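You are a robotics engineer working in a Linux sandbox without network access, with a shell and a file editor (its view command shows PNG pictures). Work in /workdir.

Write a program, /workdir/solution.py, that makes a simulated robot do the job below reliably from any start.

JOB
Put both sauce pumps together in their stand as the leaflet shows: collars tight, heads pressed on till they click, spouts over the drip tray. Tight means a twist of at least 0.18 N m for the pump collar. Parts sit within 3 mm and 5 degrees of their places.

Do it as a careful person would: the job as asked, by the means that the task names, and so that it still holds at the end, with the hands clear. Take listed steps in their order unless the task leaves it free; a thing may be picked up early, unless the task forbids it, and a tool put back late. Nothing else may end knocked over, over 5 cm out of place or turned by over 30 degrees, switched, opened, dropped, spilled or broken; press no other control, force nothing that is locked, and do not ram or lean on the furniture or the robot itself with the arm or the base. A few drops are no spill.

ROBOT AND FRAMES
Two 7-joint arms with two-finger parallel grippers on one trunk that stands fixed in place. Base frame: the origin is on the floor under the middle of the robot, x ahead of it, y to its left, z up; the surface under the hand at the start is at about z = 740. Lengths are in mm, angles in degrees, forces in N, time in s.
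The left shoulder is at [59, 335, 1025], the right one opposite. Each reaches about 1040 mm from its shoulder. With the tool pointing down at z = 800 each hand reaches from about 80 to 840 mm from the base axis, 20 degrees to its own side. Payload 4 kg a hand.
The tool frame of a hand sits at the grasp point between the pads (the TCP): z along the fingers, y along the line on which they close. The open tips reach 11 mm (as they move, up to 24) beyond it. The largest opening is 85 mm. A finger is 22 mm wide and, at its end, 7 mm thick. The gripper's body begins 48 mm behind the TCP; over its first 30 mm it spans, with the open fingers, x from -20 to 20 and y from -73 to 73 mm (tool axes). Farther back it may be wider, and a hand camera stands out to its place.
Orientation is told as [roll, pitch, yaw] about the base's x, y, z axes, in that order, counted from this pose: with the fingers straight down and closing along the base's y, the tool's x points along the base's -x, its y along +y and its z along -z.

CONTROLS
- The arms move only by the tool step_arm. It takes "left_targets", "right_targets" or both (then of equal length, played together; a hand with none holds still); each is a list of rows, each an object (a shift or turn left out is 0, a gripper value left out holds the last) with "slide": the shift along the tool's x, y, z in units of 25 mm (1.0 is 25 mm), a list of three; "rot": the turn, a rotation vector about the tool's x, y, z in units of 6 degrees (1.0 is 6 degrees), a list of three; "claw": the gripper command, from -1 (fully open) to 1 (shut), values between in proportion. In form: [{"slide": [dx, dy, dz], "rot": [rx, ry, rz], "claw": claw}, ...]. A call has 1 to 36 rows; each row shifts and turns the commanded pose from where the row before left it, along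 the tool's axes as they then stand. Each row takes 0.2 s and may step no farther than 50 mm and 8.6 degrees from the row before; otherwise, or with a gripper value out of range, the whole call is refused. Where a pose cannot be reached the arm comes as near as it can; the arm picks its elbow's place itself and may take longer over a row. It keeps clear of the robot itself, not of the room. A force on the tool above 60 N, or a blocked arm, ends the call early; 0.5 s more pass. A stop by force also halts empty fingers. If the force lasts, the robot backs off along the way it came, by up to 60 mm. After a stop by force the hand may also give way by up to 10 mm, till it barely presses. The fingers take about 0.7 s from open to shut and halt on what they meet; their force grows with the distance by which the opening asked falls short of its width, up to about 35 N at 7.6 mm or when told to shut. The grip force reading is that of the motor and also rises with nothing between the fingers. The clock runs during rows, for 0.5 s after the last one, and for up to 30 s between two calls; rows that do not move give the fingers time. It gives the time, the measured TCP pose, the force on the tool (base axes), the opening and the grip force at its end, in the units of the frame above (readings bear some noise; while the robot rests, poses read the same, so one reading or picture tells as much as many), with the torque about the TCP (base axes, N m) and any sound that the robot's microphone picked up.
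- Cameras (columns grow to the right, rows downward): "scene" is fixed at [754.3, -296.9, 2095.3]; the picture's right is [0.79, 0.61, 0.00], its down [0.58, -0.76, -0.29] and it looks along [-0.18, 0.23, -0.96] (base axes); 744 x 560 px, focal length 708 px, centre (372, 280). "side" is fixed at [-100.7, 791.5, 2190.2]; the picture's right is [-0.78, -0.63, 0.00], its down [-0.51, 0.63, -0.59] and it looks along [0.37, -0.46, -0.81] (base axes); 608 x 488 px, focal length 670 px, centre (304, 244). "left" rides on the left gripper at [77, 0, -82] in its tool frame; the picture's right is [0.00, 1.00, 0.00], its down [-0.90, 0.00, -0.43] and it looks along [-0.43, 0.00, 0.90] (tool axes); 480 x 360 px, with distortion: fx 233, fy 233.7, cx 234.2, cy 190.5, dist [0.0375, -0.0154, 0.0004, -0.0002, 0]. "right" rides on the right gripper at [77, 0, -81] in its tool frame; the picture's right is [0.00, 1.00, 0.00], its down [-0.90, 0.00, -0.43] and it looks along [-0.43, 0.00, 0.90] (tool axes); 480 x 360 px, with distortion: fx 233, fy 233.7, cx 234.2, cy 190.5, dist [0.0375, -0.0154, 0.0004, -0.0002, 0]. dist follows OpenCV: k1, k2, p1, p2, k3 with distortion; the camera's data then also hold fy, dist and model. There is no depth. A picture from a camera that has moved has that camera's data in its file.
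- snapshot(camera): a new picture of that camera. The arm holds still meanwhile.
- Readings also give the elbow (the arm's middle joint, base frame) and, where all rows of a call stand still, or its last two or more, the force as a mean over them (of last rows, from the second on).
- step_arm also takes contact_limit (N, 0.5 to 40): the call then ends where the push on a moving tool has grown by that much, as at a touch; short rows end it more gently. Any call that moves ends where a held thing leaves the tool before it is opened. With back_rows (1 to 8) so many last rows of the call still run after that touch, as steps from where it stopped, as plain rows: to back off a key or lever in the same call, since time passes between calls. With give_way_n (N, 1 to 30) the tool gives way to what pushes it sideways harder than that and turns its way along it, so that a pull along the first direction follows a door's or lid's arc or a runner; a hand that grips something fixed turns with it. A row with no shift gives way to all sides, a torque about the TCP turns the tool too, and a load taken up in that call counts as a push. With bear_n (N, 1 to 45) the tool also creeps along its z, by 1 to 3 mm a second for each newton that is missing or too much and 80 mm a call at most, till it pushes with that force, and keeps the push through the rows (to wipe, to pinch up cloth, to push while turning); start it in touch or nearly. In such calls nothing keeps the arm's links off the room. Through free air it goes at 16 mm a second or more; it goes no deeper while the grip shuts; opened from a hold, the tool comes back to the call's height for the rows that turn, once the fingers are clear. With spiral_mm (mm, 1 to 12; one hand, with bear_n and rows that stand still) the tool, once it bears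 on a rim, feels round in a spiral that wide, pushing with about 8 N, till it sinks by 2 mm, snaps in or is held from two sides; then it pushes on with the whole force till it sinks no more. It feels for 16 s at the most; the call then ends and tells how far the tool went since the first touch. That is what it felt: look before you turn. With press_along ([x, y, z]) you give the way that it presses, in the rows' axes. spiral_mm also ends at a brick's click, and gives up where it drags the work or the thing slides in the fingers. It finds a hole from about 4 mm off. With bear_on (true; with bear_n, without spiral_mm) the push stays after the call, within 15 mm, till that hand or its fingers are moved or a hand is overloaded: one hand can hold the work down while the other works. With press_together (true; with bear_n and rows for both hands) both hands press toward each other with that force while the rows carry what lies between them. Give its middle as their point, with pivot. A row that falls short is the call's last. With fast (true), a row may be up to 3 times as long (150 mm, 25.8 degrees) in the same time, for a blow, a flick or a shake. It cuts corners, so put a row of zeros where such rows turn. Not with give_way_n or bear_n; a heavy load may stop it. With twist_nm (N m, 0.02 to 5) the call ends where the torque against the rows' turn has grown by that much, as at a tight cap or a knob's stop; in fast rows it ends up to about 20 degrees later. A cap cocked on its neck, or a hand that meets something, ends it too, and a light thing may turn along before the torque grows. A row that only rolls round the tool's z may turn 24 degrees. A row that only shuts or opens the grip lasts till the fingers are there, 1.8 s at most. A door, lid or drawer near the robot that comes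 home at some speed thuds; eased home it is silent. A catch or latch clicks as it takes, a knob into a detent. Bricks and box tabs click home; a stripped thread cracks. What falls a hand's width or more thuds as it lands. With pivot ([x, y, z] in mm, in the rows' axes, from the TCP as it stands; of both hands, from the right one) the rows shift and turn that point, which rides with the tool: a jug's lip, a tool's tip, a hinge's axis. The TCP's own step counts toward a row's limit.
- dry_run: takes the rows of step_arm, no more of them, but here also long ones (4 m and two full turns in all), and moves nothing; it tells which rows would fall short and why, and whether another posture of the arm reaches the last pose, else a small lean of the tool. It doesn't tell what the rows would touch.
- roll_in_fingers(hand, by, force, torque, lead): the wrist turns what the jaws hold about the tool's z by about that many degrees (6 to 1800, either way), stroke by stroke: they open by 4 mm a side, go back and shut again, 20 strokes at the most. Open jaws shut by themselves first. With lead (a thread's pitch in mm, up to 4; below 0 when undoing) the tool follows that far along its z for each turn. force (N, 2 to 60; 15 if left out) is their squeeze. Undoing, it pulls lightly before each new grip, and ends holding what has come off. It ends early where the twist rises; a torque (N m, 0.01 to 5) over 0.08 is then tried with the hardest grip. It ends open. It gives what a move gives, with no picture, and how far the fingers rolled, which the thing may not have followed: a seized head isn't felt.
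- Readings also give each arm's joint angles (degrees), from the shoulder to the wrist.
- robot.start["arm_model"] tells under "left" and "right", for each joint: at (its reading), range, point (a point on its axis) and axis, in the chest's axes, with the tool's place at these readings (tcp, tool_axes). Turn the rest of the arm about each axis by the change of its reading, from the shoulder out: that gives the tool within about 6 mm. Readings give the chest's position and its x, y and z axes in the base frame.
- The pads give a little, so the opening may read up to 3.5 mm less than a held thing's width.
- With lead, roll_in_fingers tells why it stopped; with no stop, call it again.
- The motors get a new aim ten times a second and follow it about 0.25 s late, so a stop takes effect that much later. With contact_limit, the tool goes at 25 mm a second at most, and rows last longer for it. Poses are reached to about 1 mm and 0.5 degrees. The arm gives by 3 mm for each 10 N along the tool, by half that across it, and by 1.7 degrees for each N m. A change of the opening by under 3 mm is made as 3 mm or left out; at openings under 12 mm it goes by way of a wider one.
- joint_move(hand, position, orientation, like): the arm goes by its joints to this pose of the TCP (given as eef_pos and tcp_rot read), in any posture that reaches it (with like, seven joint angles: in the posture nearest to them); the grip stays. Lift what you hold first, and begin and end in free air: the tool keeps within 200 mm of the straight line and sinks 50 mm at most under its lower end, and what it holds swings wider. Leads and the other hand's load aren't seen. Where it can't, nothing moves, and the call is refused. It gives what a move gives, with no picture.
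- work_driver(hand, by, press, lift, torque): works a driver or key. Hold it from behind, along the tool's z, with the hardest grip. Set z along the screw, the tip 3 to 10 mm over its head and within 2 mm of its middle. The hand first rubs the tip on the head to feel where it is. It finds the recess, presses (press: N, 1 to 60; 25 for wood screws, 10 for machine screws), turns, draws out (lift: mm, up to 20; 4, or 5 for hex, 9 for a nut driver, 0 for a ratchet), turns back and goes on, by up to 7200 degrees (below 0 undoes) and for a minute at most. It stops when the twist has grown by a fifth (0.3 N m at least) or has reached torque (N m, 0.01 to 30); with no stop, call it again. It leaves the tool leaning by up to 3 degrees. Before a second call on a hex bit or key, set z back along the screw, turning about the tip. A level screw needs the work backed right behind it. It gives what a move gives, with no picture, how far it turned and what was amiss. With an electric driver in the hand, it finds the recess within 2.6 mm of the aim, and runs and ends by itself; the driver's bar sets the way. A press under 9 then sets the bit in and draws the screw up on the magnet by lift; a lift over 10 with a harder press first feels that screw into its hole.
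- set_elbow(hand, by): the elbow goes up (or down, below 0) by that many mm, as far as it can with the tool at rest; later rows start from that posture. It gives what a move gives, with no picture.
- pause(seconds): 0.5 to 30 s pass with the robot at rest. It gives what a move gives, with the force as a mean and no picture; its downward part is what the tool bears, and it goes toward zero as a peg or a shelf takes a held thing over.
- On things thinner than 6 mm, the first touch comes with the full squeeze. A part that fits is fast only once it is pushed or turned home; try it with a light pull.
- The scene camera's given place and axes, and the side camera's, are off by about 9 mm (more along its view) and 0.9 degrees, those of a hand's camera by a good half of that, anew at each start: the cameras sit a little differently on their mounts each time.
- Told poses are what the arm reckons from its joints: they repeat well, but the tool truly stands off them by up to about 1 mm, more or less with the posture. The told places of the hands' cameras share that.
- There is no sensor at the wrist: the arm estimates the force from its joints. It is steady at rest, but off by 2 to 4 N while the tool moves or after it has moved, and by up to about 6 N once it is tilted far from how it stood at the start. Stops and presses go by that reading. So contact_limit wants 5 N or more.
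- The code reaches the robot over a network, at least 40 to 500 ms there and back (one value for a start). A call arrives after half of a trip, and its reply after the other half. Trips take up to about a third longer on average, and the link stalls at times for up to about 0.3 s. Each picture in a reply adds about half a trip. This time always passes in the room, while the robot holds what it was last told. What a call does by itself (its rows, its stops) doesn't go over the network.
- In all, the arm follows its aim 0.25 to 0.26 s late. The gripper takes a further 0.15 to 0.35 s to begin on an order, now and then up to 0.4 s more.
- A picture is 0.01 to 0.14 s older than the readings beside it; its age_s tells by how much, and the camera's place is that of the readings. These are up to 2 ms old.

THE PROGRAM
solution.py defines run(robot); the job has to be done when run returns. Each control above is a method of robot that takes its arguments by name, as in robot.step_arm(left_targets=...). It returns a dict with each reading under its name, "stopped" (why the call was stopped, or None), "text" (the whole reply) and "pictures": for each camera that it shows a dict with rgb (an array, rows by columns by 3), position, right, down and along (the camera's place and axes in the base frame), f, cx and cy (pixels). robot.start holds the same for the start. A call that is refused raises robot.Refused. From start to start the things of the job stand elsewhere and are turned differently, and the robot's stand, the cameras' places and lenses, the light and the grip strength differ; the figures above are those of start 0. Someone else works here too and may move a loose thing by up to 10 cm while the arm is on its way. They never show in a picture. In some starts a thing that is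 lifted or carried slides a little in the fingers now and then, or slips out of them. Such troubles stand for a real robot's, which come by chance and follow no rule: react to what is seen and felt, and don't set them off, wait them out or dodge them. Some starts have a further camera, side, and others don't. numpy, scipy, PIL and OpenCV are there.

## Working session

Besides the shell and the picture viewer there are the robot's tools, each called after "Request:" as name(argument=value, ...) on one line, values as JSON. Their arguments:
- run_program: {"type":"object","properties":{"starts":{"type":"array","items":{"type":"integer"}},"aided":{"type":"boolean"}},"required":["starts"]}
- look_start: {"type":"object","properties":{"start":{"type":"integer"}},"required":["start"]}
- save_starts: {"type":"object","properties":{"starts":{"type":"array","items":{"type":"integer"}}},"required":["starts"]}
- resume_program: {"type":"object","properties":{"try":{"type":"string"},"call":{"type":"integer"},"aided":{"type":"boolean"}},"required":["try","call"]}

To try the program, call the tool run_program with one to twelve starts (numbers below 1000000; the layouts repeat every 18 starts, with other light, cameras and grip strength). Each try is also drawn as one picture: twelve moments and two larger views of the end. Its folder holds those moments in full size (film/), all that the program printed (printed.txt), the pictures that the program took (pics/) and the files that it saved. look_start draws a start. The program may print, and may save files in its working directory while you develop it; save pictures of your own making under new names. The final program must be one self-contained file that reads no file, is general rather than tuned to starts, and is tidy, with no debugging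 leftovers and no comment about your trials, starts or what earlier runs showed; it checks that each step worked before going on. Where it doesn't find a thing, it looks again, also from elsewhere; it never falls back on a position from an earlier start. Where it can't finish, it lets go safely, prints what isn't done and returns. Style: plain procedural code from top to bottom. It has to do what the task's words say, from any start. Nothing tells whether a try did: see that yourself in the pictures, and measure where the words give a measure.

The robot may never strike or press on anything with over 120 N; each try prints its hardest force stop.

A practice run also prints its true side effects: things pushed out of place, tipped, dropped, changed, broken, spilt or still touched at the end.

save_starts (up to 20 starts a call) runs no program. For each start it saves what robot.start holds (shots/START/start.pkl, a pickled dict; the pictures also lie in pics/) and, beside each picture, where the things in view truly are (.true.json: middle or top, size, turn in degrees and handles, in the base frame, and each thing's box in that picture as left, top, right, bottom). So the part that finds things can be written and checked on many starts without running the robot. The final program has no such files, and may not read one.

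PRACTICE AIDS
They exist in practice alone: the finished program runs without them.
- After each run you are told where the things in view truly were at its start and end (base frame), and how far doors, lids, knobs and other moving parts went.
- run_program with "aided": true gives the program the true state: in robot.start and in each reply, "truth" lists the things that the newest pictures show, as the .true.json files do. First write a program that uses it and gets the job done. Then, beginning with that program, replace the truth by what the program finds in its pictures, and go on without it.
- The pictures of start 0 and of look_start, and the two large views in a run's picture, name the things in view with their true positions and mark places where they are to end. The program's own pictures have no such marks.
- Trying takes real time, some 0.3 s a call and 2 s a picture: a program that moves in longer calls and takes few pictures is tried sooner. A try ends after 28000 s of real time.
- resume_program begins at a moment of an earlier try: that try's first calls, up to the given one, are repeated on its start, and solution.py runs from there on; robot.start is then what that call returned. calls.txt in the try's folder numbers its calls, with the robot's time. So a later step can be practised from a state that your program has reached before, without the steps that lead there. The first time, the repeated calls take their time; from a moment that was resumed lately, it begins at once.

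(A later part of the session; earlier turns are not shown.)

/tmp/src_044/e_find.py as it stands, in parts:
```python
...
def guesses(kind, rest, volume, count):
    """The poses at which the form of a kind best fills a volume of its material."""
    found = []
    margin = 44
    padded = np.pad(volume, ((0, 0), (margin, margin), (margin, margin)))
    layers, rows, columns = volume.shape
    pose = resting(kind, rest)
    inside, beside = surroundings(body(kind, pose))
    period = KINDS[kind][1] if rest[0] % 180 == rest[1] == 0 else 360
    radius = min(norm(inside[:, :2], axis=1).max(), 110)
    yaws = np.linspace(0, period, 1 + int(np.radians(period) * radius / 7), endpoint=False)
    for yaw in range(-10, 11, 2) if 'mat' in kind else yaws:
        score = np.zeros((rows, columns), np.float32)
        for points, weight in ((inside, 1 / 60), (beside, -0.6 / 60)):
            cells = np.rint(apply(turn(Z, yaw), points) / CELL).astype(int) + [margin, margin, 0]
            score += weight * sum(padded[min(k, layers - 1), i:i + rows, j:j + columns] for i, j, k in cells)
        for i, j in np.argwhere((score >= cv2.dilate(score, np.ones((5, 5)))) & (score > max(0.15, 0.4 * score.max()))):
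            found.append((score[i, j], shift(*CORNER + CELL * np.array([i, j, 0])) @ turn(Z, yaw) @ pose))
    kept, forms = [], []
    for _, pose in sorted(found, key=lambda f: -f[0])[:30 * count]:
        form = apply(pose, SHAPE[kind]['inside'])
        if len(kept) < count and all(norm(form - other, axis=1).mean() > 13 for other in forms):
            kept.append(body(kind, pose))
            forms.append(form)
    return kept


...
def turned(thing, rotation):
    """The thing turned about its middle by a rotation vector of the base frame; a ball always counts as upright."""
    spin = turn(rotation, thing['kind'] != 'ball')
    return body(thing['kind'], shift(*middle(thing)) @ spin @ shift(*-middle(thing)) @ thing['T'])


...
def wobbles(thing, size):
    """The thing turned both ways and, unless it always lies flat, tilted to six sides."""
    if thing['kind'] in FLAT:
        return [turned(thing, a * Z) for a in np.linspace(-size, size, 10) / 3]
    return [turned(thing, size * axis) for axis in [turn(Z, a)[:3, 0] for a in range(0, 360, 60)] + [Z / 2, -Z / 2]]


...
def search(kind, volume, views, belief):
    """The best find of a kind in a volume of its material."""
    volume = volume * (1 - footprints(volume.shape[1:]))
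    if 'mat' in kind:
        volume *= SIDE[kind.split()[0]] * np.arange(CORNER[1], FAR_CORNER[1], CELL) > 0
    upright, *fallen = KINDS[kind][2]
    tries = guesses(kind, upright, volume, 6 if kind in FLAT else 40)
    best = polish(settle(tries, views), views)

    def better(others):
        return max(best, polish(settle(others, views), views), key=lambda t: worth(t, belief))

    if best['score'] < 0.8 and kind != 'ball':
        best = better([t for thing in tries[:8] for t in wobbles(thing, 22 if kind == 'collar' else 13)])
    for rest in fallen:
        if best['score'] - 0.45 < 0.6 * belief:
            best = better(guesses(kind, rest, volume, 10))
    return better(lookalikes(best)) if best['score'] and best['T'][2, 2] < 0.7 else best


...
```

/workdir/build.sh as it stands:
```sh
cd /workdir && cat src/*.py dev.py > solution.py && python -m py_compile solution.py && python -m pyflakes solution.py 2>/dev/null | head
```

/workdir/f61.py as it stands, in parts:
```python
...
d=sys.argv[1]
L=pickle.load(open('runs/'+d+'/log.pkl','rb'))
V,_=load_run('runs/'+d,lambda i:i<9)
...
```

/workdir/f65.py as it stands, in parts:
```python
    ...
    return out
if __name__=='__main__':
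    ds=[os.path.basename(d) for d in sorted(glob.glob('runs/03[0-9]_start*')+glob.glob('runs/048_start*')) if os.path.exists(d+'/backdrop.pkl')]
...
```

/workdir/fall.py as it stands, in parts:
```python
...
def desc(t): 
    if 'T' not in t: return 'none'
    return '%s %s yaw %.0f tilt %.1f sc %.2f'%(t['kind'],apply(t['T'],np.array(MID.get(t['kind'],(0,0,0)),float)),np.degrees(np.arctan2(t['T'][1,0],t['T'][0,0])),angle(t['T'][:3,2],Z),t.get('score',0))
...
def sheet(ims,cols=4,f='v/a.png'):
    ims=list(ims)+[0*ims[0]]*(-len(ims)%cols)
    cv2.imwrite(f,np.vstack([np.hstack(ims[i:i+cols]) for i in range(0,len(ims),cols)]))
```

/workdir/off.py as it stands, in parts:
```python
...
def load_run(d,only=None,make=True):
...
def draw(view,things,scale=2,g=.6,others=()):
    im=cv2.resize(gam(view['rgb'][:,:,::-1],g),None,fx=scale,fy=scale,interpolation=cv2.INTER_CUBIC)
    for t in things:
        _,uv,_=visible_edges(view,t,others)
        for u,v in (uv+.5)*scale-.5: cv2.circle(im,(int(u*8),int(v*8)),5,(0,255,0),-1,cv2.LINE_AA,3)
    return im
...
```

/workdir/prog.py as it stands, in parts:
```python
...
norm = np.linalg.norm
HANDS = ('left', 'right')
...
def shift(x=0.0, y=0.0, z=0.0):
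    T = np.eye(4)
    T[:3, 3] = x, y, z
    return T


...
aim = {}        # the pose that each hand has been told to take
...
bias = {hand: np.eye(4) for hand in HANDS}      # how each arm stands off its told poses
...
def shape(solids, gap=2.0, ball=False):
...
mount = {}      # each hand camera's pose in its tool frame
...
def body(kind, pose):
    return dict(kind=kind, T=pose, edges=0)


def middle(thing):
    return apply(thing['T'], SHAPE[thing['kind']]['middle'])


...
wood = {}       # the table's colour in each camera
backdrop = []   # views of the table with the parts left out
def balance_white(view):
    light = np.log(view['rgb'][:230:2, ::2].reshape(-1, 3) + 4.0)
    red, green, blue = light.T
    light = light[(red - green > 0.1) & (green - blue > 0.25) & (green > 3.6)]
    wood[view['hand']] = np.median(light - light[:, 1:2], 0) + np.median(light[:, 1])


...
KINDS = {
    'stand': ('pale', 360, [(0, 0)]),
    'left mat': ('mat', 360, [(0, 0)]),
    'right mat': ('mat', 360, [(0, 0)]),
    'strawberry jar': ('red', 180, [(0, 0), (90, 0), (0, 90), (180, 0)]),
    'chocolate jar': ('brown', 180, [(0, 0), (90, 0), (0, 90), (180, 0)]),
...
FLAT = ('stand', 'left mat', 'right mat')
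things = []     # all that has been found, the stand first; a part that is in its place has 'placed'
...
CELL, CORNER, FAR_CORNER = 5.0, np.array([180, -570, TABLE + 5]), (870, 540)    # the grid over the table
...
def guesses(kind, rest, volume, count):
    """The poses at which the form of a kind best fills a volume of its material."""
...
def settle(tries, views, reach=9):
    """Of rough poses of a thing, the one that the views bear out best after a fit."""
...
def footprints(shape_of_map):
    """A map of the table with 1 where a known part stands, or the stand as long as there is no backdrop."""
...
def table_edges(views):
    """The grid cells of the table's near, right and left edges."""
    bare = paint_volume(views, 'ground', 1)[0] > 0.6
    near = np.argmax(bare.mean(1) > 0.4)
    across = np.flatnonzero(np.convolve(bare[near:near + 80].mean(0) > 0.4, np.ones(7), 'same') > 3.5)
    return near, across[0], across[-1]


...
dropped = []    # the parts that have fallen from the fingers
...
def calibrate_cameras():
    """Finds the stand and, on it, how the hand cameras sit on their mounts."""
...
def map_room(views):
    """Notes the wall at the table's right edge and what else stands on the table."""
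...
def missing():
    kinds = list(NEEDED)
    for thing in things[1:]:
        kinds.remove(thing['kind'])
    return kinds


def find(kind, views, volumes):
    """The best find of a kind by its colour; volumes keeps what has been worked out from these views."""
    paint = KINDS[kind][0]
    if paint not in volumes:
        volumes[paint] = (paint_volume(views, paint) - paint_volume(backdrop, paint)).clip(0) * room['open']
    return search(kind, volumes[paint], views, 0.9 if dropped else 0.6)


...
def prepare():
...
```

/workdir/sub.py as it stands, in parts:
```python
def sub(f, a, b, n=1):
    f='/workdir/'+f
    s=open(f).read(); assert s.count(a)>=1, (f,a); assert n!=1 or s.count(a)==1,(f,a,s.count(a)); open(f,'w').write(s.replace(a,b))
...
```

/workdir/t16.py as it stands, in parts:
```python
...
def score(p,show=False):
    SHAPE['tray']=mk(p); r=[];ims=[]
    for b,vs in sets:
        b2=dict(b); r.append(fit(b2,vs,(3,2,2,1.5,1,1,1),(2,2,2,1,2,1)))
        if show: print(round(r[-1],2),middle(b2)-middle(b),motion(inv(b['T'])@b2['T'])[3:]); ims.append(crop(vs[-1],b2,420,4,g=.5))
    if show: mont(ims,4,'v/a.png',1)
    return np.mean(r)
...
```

```bash
cd /workdir && cat > f62.py <<'E'
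from cl import *
# exact replay of prepare() from the log
def replay_calib(d):
    things.clear(); P.backdrop.clear(); P.dropped.clear(); P.wood.clear(); P.mount.clear(); P.bias.update({h:np.eye(4) for h in HANDS})
    V,_=load_run('runs/'+d,lambda i:i<9)
    for v in V:
        if v['hand'] not in P.wood: balance_white(v)
    it=iter(V); P.look_from=lambda *a: next(it); P.take_turn=lambda h:None; P.aim.update({h:np.eye(4) for h in HANDS})
    return P.calibrate_cameras()
if __name__=='__main__':
    d=sys.argv[1]
    replay_calib(d)
    views,_=load_run('runs/'+d,lambda i:9<=i<23)
    map_room(views); volumes={}
    for kind in missing():
        f=find(kind,views,volumes); print(desc(f))
        if f['score']>0.57: things.append(f)
    pickle.dump(dict(things=things,room=P.room,mount=P.mount,bias=P.bias,wood=P.wood,volumes=volumes),open('/tmp/s330b.pkl','wb'))
    vol=volumes['pale']*(1-footprints(volumes['pale'].shape[1:]))
    G=guesses('plunger',(0,0),vol,200)
    for i,g in enumerate(G):
        if norm(middle(g)[:2]-(489,-262))<30: print(i,middle(g))
    print(len(G))
    t=settle([body('plunger',shift(489,-262,750))],views); print(desc(t),t['edges'])
    cv2.imwrite('v/a.png',cv2.resize(np.uint8(np.vstack([vol[k] for k in (3,10,16)])*255),None,fx=3,fy=3,interpolation=0))
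E
python3 f62.py 049_start330
```

```text
left mat [390.17 242.51 738.94] yaw -4 tilt 0.0 sc 0.42
right mat [ 439.58 -244.75  738.47] yaw -0 tilt 0.0 sc 0.76
strawberry jar [539.61 271.   788.45] yaw 13 tilt 0.1 sc 0.75
chocolate jar [ 555.67 -288.74  788.98] yaw 87 tilt 0.0 sc 0.78
tray [ 312.47 -216.39  759.58] yaw 71 tilt 0.0 sc 0.79
lid [ 467.41 -396.75  752.02] yaw 104 tilt 0.0 sc 0.98
lid [555.6  160.01 763.04] yaw 30 tilt 0.6 sc 0.84
head [ 603.23 -413.15  753.31] yaw 21 tilt 0.0 sc 1.06
head [400.72 272.42 762.95] yaw -14 tilt 0.9 sc 0.89
collar [ 406.58 -256.72  763.31] yaw -0 tilt 0.0 sc 1.02
collar [348.08 129.04 760.33] yaw -1 tilt 22.5 sc 0.69
barrel [ 485.3  -321.62  796.57] yaw -0 tilt 0.0 sc 0.87
barrel [296.27 215.21 797.32] yaw 7 tilt 0.5 sc 0.71
plunger [347.09 314.5  801.67] yaw -7 tilt 0.3 sc 0.74
plunger [690.29 324.58 790.99] yaw 0 tilt 0.0 sc 0.28
ball [ 510.69 -214.97  756.99] yaw -0 tilt 0.0 sc 1.13
ball [442.6  350.91 746.99] yaw -0 tilt 0.0 sc 1.04
40 [ 490.   -265.    797.03]
85
plunger [ 488.57 -261.59  801.01] yaw 0 tilt 0.0 sc 0.71 587
```

View /workdir/v/a.png

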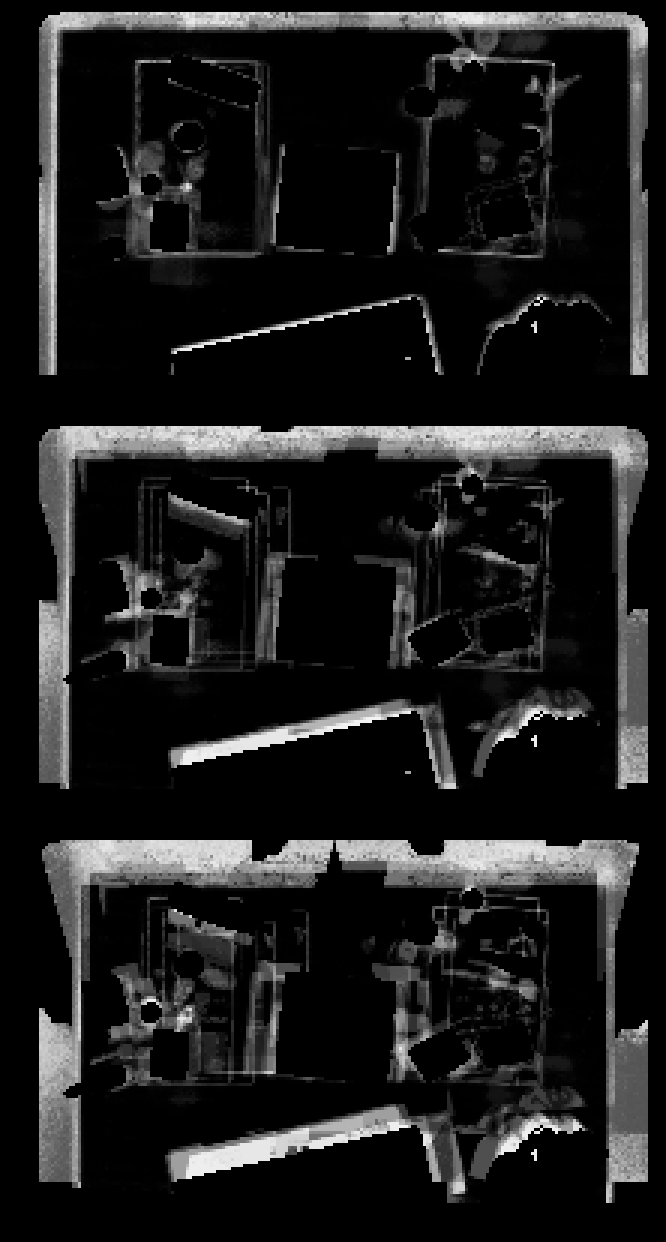

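```bash
cd /workdir && nproc && cat > f63.py <<'E'
from f62 import *
from multiprocessing import Pool
def one(d):
    cv2.setNumThreads(1)
    replay_calib(d)
    views,_=load_run('runs/'+d,lambda i:9<=i<23)
    map_room(views); volumes={}; out=[]
    near,right,left=table_edges(views)
    for kind in missing():
        f=find(kind,views,volumes)
        if kind not in FLAT and 'T' in f:
            vol=volumes[KINDS[kind][0]]; vol=vol*(1-footprints(vol.shape[1:]))
            G=guesses(kind,(0,0),vol,200)
            def on(g):
                i,j=np.rint((middle(g)-CORNER)[:2]/CELL); return i>=near and right+2<=j<=left
            hit=[norm(middle(g)[:2]-middle(f)[:2])<12 for g in G]
            r=hit.index(True) if True in hit else -1
            r2=sum(on(g) for g in G[:r]) if r>=0 else -1
            if r>5 or r<0 or f['score']<0.65: out.append('%s %d/%d of %d sc %.2f'%(kind,r,r2,len(G),f['score']))
        elif f['score']<0.65: out.append('%s sc %.2f'%(kind,f['score']))
        if f['score']>0.57: things.append(f)
    return d,out
if __name__=='__main__':
    D=[os.path.basename(x) for p in sys.argv[1:] for x in sorted(glob.glob('runs/'+p+'_*')) if os.path.exists(x+'/log.pkl')]
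    with Pool(os.cpu_count()) as p:
        for r in p.imap(one,D): print(r,flush=True)
E
OMP_NUM_THREADS=1 OPENBLAS_NUM_THREADS=1 timeout 560 python3 f63.py 049 048 039
```

```text
2
('049_start325', ['left mat sc 0.46', 'barrel 25/5 of 56 sc 0.84'])
('049_start326', [])
('049_start327', [])
('049_start328', [])
('049_start329', ['plunger 15/10 of 51 sc 0.69'])
('049_start330', ['left mat sc 0.42', 'plunger -1/-1 of 85 sc 0.28'])
('049_start331', [])
('049_start332', [])
('049_start333', ['plunger 8/8 of 62 sc 0.65'])
('049_start334', ['plunger 19/10 of 61 sc 0.74'])
('049_start335', ['head 8/8 of 200 sc 0.89'])
('049_start336', [])
('048_start315', ['plunger 7/7 of 59 sc 0.75'])
('048_start316', ['plunger 17/11 of 58 sc 0.77'])
('048_start317', ['plunger 8/6 of 65 sc 0.83', 'plunger 7/5 of 64 sc 0.78'])
('048_start318', [])
('048_start319', ['head 26/22 of 200 sc 0.91'])
('048_start320', ['barrel -1/-1 of 51 sc 0.85', 'plunger 0/0 of 61 sc 0.64'])
('048_start321', [])
('048_start322', [])
('048_start323', [])
('048_start324', [])
('039_start285', ['plunger 6/5 of 75 sc 0.80'])
('039_start286', [])
('039_start287', [])
('039_start288', ['plunger 7/2 of 51 sc 0.74'])
('039_start289', ['barrel 22/5 of 60 sc 0.85'])
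('039_start290', [])
('039_start291', [])
('039_start292', [])
('039_start293', ['plunger 22/10 of 51 sc 0.71'])
('039_start294', ['plunger 39/16 of 66 sc 0.67'])
```

```bash
cd /workdir && cp -r src /tmp/src_049 && python3 - <<'E'
from sub import *
sub('src/e_find.py',"(score > max(0.15, 0.4 * score.max()))","(score > max(0.1, 0.3 * score.max()))")
sub('src/e_find.py',"tries = guesses(kind, upright, volume, 6 if kind in FLAT else 40)","tries = guesses(kind, upright, volume, 16 if kind in FLAT else 120)")
E
sed -i 's/if r>5 or r<0/if r>14 or r<0/' f63.py && OMP_NUM_THREADS=1 OPENBLAS_NUM_THREADS=1 timeout 570 python3 f63.py 049 048
```

```text
('049_start325', ['left mat sc 0.47', 'barrel 25/5 of 73 sc 0.84'])
('049_start326', [])
('049_start327', [])
('049_start328', [])
('049_start329', ['plunger 15/10 of 71 sc 0.69'])
('049_start330', ['plunger 39/16 of 112 sc 0.71'])
('049_start331', [])
('049_start332', [])
('049_start333', ['plunger 8/8 of 88 sc 0.65'])
('049_start334', ['plunger 19/10 of 78 sc 0.74'])
('049_start335', [])
('049_start336', [])
('048_start315', [])
('048_start316', ['plunger 17/11 of 77 sc 0.77'])
('048_start317', [])
('048_start318', [])
('048_start319', ['head 26/22 of 200 sc 0.91'])
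('048_start320', ['barrel -1/-1 of 68 sc 0.85', 'plunger 0/0 of 77 sc 0.64'])
('048_start321', [])
('048_start322', [])
('048_start323', [])
('048_start324', [])
```

```bash
cd /workdir && grep -h "search left mat\|search barrel" runs/049_start325/trace.txt runs/048_start320/trace.txt | head; cat > f64.py <<'E'
from f62 import *
d='049_start325'
replay_calib(d)
views,_=load_run('runs/'+d,lambda i:9<=i<23)
map_room(views); volumes={}
f=find('left mat',views,volumes); print(desc(f))
vol=volumes['mat']*(1-footprints(volumes['mat'].shape[1:])); vol*=np.arange(CORNER[1], FAR_CORNER[1], CELL) > 0
G=guesses('left mat',(0,0),vol,40)
for g in G: print(desc(g))
ims=[draw(v,[f],1,0.8) for v in views[7:]]+[cv2.resize(cv2.cvtColor(np.uint8(vol[0]*255),cv2.COLOR_GRAY2BGR),(480,360))]
sheet(ims,4)
E
python3 f64.py
```

```text
  63 p23   119.9 < search left mat [386.5 245.1 738.3] yaw -0 tilt 0.1 sc 0.46 
  63 p23   119.9 < search barrel [ 589.  -215.9  796.6] yaw 0 tilt 0.0 sc 0.80 
  63 p23   119.9 < search barrel [655.  155.9 753.2] yaw 71 tilt 87.4 sc 0.84 cpu 2
  98 p37   202.1 < search left mat [440.1 245.1 738.6] yaw -0 tilt 0.1 sc 0.81 
  64 p23   121.6 < search left mat [540.2 245.3 738.2] yaw 0 tilt 0.0 sc 0.68 cpu 2
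  64 p23   121.6 < search barrel [555.1 310.4 796.5] yaw 0 tilt 0.0 sc 0.98 
  64 p23   121.6 < search barrel [ 751.9 -309.5  753.2] yaw 92 tilt 87.7 sc 0.85 
 205 p60   361.3   < search barrel [616.4 165.2 796.5] yaw -0 tilt 0.0 sc 0.93 
left mat [387.21 245.07 738.47] yaw -0 tilt 0.1 sc 0.47
left mat [461.18 239.34 745.  ] yaw -2 tilt 0.0 sc 0.00
left mat [407.3  248.76 745.  ] yaw 2 tilt 0.0 sc 0.00
left mat [462.87 248.5  745.  ] yaw 4 tilt 0.0 sc 0.00
left mat [424.63 262.85 745.  ] yaw 10 tilt 0.0 sc 0.00
left mat [376.18 254.34 745.  ] yaw -2 tilt 0.0 sc 0.00
left mat [413.45 258.27 745.  ] yaw 6 tilt 0.0 sc 0.00
left mat [382.87 243.5  745.  ] yaw 4 tilt 0.0 sc 0.00
left mat [469.6  240.35 745.  ] yaw -8 tilt 0.0 sc 0.00
left mat [389.63 232.85 745.  ] yaw 10 tilt 0.0 sc 0.00
left mat [420.64 259.66 745.  ] yaw -4 tilt 0.0 sc 0.00
left mat [425.64 274.66 745.  ] yaw -4 tilt 0.0 sc 0.00
left mat [446.18 279.34 745.  ] yaw -2 tilt 0.0 sc 0.00
left mat [445.64 259.66 745.  ] yaw -4 tilt 0.0 sc 0.00
left mat [434.09 255.72 745.  ] yaw -10 tilt 0.0 sc 0.00
left mat [464.09 255.72 745.  ] yaw -10 tilt 0.0 sc 0.00
left mat [474.09 270.72 745.  ] yaw -10 tilt 0.0 sc 0.00
left mat [395.64 259.66 745.  ] yaw -4 tilt 0.0 sc 0.00
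left mat [439.09 270.72 745.  ] yaw -10 tilt 0.0 sc 0.00
left mat [449.6  230.35 745.  ] yaw -8 tilt 0.0 sc 0.00
left mat [452.87 273.5  745.  ] yaw 4 tilt 0.0 sc 0.00
left mat [410.11 244.99 745.  ] yaw -6 tilt 0.0 sc 0.00
left mat [424.6  245.35 745.  ] yaw -8 tilt 0.0 sc 0.00
left mat [444.63 232.85 745.  ] yaw 10 tilt 0.0 sc 0.00
left mat [461.18 279.34 745.  ] yaw -2 tilt 0.0 sc 0.00
left mat [395.64 274.66 745.  ] yaw -4 tilt 0.0 sc 0.00
left mat [444.09 290.72 745.  ] yaw -10 tilt 0.0 sc 0.00
left mat [440.11 244.99 745.  ] yaw -6 tilt 0.0 sc 0.00
left mat [424.63 232.85 745.  ] yaw 10 tilt 0.0 sc 0.00
left mat [434.6  230.35 745.  ] yaw -8 tilt 0.0 sc 0.00
left mat [379.04 263.05 745.  ] yaw 8 tilt 0.0 sc 0.00
left mat [388.45 273.27 745.  ] yaw 6 tilt 0.0 sc 0.00
left mat [369.04 248.05 745.  ] yaw 8 tilt 0.0 sc 0.00
left mat [409.04 283.05 745.  ] yaw 8 tilt 0.0 sc 0.00
left mat [496.18 239.34 745.  ] yaw -2 tilt 0.0 sc 0.00
left mat [459.63 262.85 745.  ] yaw 10 tilt 0.0 sc 0.00
left mat [432.87 278.5  745.  ] yaw 4 tilt 0.0 sc 0.00
left mat [433.45 223.27 745.  ] yaw 6 tilt 0.0 sc 0.00
left mat [444.09 215.72 745.  ] yaw -10 tilt 0.0 sc 0.00
left mat [444.63 287.85 745.  ] yaw 10 tilt 0.0 sc 0.00
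left mat [369.6  255.35 745.  ] yaw -8 tilt 0.0 sc 0.00
```

View /workdir/v/a.png

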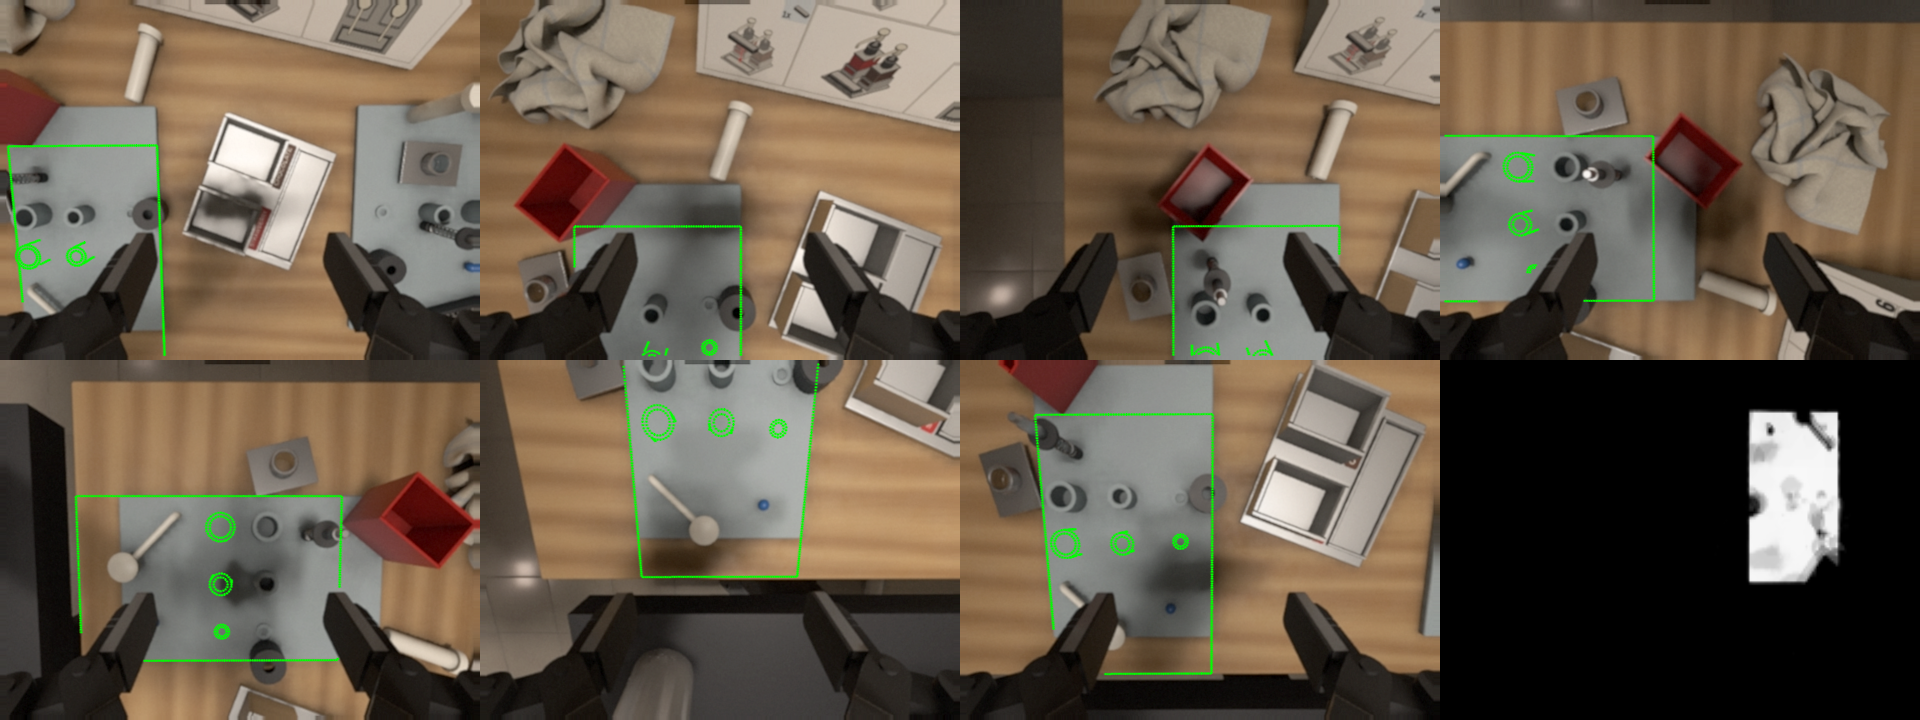

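```bash
cd /workdir && python3 - <<'E'
from sub import *
sub('src/e_find.py','''    """The thing turned both ways and, unless it always lies flat, tilted to six sides."""
    if thing['kind'] in FLAT:
        return [turned(thing, a * Z) for a in np.linspace(-size, size, 10) / 3]
''','''    """The thing turned both ways and tilted to six sides; a mat is slid along its length instead of tilted."""
    if thing['kind'] in FLAT:
        slid = [body(thing['kind'], thing['T'] @ shift(x)) for x in range(-84, 85, 12)]
        return slid + [turned(thing, a * Z) for a in np.linspace(-size, size, 10) / 3]
''')
E
sed -n 1,177p src/c_shape.py | grep -n "mat" ; cat > f65.py <<'E'
from f62 import *
from multiprocessing import Pool
def one(d):
    cv2.setNumThreads(1)
    replay_calib(d)
    views,_=load_run('runs/'+d,lambda i:9<=i<23)
    map_room(views); volumes={}; out=[]
    for kind in ('left mat','right mat'):
        f=find(kind,views,volumes); out.append(desc(f)); things.append(f)
    return d,out
if __name__=='__main__':
    D=[os.path.basename(x) for p in sys.argv[1:] for x in sorted(glob.glob('runs/'+p+'_*')) if os.path.exists(x+'/log.pkl')]
    with Pool(os.cpu_count()) as p:
        for r in p.imap(one,D): print(r,flush=True)
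E
OMP_NUM_THREADS=1 OPENBLAS_NUM_THREADS=1 timeout 570 python3 f65.py 049 048 039
```

```text
174:    SHAPE[hand + ' mat'] = shape([box(329, 209, 0, 10, edges='t'), rod(9, 10, 14, 15, -out, 't', rod(6, 10, 14, 15, -out, 't')),
('049_start325', ['left mat [440.04 245.08 738.54] yaw -0 tilt 0.1 sc 0.78', 'right mat [ 440.06 -244.85  738.68] yaw -0 tilt 0.0 sc 0.71'])
('049_start326', ['left mat [539.73 244.63 738.6 ] yaw 0 tilt 0.1 sc 0.74', 'right mat [ 539.48 -244.51  738.43] yaw 0 tilt 0.1 sc 0.75'])
('049_start327', ['left mat [487.05 249.62 738.55] yaw -1 tilt 0.0 sc 0.75', 'right mat [ 489.72 -241.98  738.87] yaw 0 tilt 0.0 sc 0.78'])
('049_start328', ['left mat [440.19 245.02 738.5 ] yaw 0 tilt 0.1 sc 0.82', 'right mat [ 440.41 -244.78  738.73] yaw -0 tilt 0.1 sc 0.80'])
('049_start329', ['left mat [445.03 251.07 738.82] yaw -0 tilt 0.1 sc 0.77', 'right mat [ 439.53 -244.47  738.4 ] yaw 0 tilt 0.1 sc 0.71'])
('049_start330', ['left mat [436.07 239.43 738.85] yaw -4 tilt 0.1 sc 0.69', 'right mat [ 439.35 -244.71  738.8 ] yaw -0 tilt 0.0 sc 0.74'])
('049_start331', ['left mat [423.07 249.1  738.32] yaw -2 tilt 0.1 sc 0.78', 'right mat [ 439.84 -244.88  739.13] yaw -0 tilt 0.1 sc 0.74'])
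('049_start332', ['left mat [440.23 195.31 738.87] yaw -0 tilt 0.1 sc 0.78', 'right mat [ 440.77 -294.44  737.91] yaw 0 tilt 0.1 sc 0.81'])
('049_start333', ['left mat [489.72 195.11 738.48] yaw -0 tilt 0.2 sc 0.67', 'right mat [ 490.43 -294.66  738.58] yaw -0 tilt 0.1 sc 0.73'])
('049_start334', ['left mat [442.84 234.82 738.57] yaw -3 tilt 0.1 sc 0.73', 'right mat [ 453.25 -229.91  738.9 ] yaw -5 tilt 0.0 sc 0.80'])
('049_start335', ['left mat [440.   245.19 738.71] yaw 0 tilt 0.1 sc 0.78', 'right mat [ 440.54 -244.69  738.34] yaw 0 tilt 0.2 sc 0.81'])
('049_start336', ['left mat [440.53 245.31 738.78] yaw 0 tilt 0.1 sc 0.80', 'right mat [ 440.03 -245.27  738.44] yaw -0 tilt 0.1 sc 0.80'])
('048_start315', ['left mat [490.36 195.39 738.24] yaw -0 tilt 0.0 sc 0.81', 'right mat [ 490.49 -294.83  738.36] yaw -0 tilt 0.1 sc 0.81'])
('048_start316', ['left mat [442.59 234.87 738.51] yaw -3 tilt 0.1 sc 0.75', 'right mat [ 453.02 -229.42  738.81] yaw -5 tilt 0.0 sc 0.81'])
('048_start317', ['left mat [439.98 245.09 738.29] yaw 0 tilt 0.1 sc 0.80', 'right mat [ 440.08 -244.52  738.14] yaw 0 tilt 0.0 sc 0.80'])
('048_start318', ['left mat [439.87 244.52 738.32] yaw 0 tilt 0.1 sc 0.85', 'right mat [ 439.56 -244.67  738.54] yaw -0 tilt 0.0 sc 0.78'])
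('048_start319', ['left mat [495.77 194.79 738.48] yaw 2 tilt 0.0 sc 0.80', 'right mat [ 478.78 -285.74  738.57] yaw 0 tilt 0.1 sc 0.80'])
('048_start320', ['left mat [540.11 245.35 738.21] yaw 0 tilt 0.0 sc 0.69', 'right mat [ 540.7  -244.77  738.09] yaw 0 tilt 0.1 sc 0.81'])
('048_start321', ['left mat [440.24 244.99 738.18] yaw 0 tilt 0.1 sc 0.78', 'right mat [ 439.95 -244.98  738.2 ] yaw 0 tilt 0.0 sc 0.83'])
('048_start322', ['left mat [424.96 182.25 738.65] yaw -1 tilt 0.1 sc 0.80', 'right mat [ 440.03 -295.04  738.68] yaw -0 tilt 0.1 sc 0.77'])
('048_start323', ['left mat [540.08 244.63 738.48] yaw 0 tilt 0.1 sc 0.73', 'right mat [ 538.56 -238.61  738.2 ] yaw -1 tilt 0.0 sc 0.70'])
('048_start324', ['left mat [539.18 245.4  738.39] yaw -4 tilt 0.1 sc 0.78', 'right mat [ 537.71 -242.39  738.93] yaw 1 tilt 0.1 sc 0.71'])
('039_start285', ['left mat [439.95 244.72 738.4 ] yaw 0 tilt 0.1 sc 0.76', 'right mat [ 439.79 -244.92  738.79] yaw 0 tilt 0.1 sc 0.84'])
('039_start286', ['left mat [425.1  182.3  738.35] yaw -1 tilt 0.0 sc 0.81', 'right mat [ 440.22 -294.85  738.53] yaw 0 tilt 0.0 sc 0.80'])
('039_start287', ['left mat [539.7  245.09 738.41] yaw -0 tilt 0.0 sc 0.74', 'right mat [ 538.51 -238.43  738.13] yaw -2 tilt 0.0 sc 0.70'])
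('039_start288', ['left mat [539.28 246.01 738.28] yaw -4 tilt 0.1 sc 0.81', 'right mat [ 538.18 -241.89  738.54] yaw 1 tilt 0.0 sc 0.73'])
('039_start289', ['left mat [439.89 244.53 738.04] yaw 0 tilt 0.1 sc 0.74', 'right mat [ 439.95 -245.38  738.35] yaw 0 tilt 0.0 sc 0.74'])
('039_start290', ['left mat [540.4  244.49 738.62] yaw -0 tilt 0.1 sc 0.75', 'right mat [ 539.31 -244.85  738.38] yaw -0 tilt 0.1 sc 0.72'])
('039_start291', ['left mat [487.8  249.9  738.48] yaw -1 tilt 0.1 sc 0.79', 'right mat [ 490.14 -241.64  738.64] yaw 1 tilt 0.0 sc 0.82'])
('039_start292', ['left mat [440.07 245.53 738.42] yaw 0 tilt 0.0 sc 0.81', 'right mat [ 440.47 -244.72  738.3 ] yaw 0 tilt 0.1 sc 0.82'])
('039_start293', ['left mat [445.83 250.71 738.1 ] yaw -0 tilt 0.1 sc 0.84', 'right mat [ 440.31 -245.21  738.9 ] yaw 0 tilt 0.1 sc 0.69'])
('039_start294', ['left mat [436.56 240.12 738.25] yaw -4 tilt 0.0 sc 0.75', 'right mat [ 440.73 -244.57  738.55] yaw 0 tilt 0.1 sc 0.76'])
```

```bash
cd /workdir && ls weak.on force.json resume.json 2>&1; ./build.sh; python3 -c "import ast;ast.parse(open('solution.py').read())"; wc -l solution.py
```

```text
ls: cannot access 'weak.on': No such file or directory
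ls: cannot access 'force.json': No such file or directory
ls: cannot access 'resume.json': No such file or directory
2174 solution.py
```

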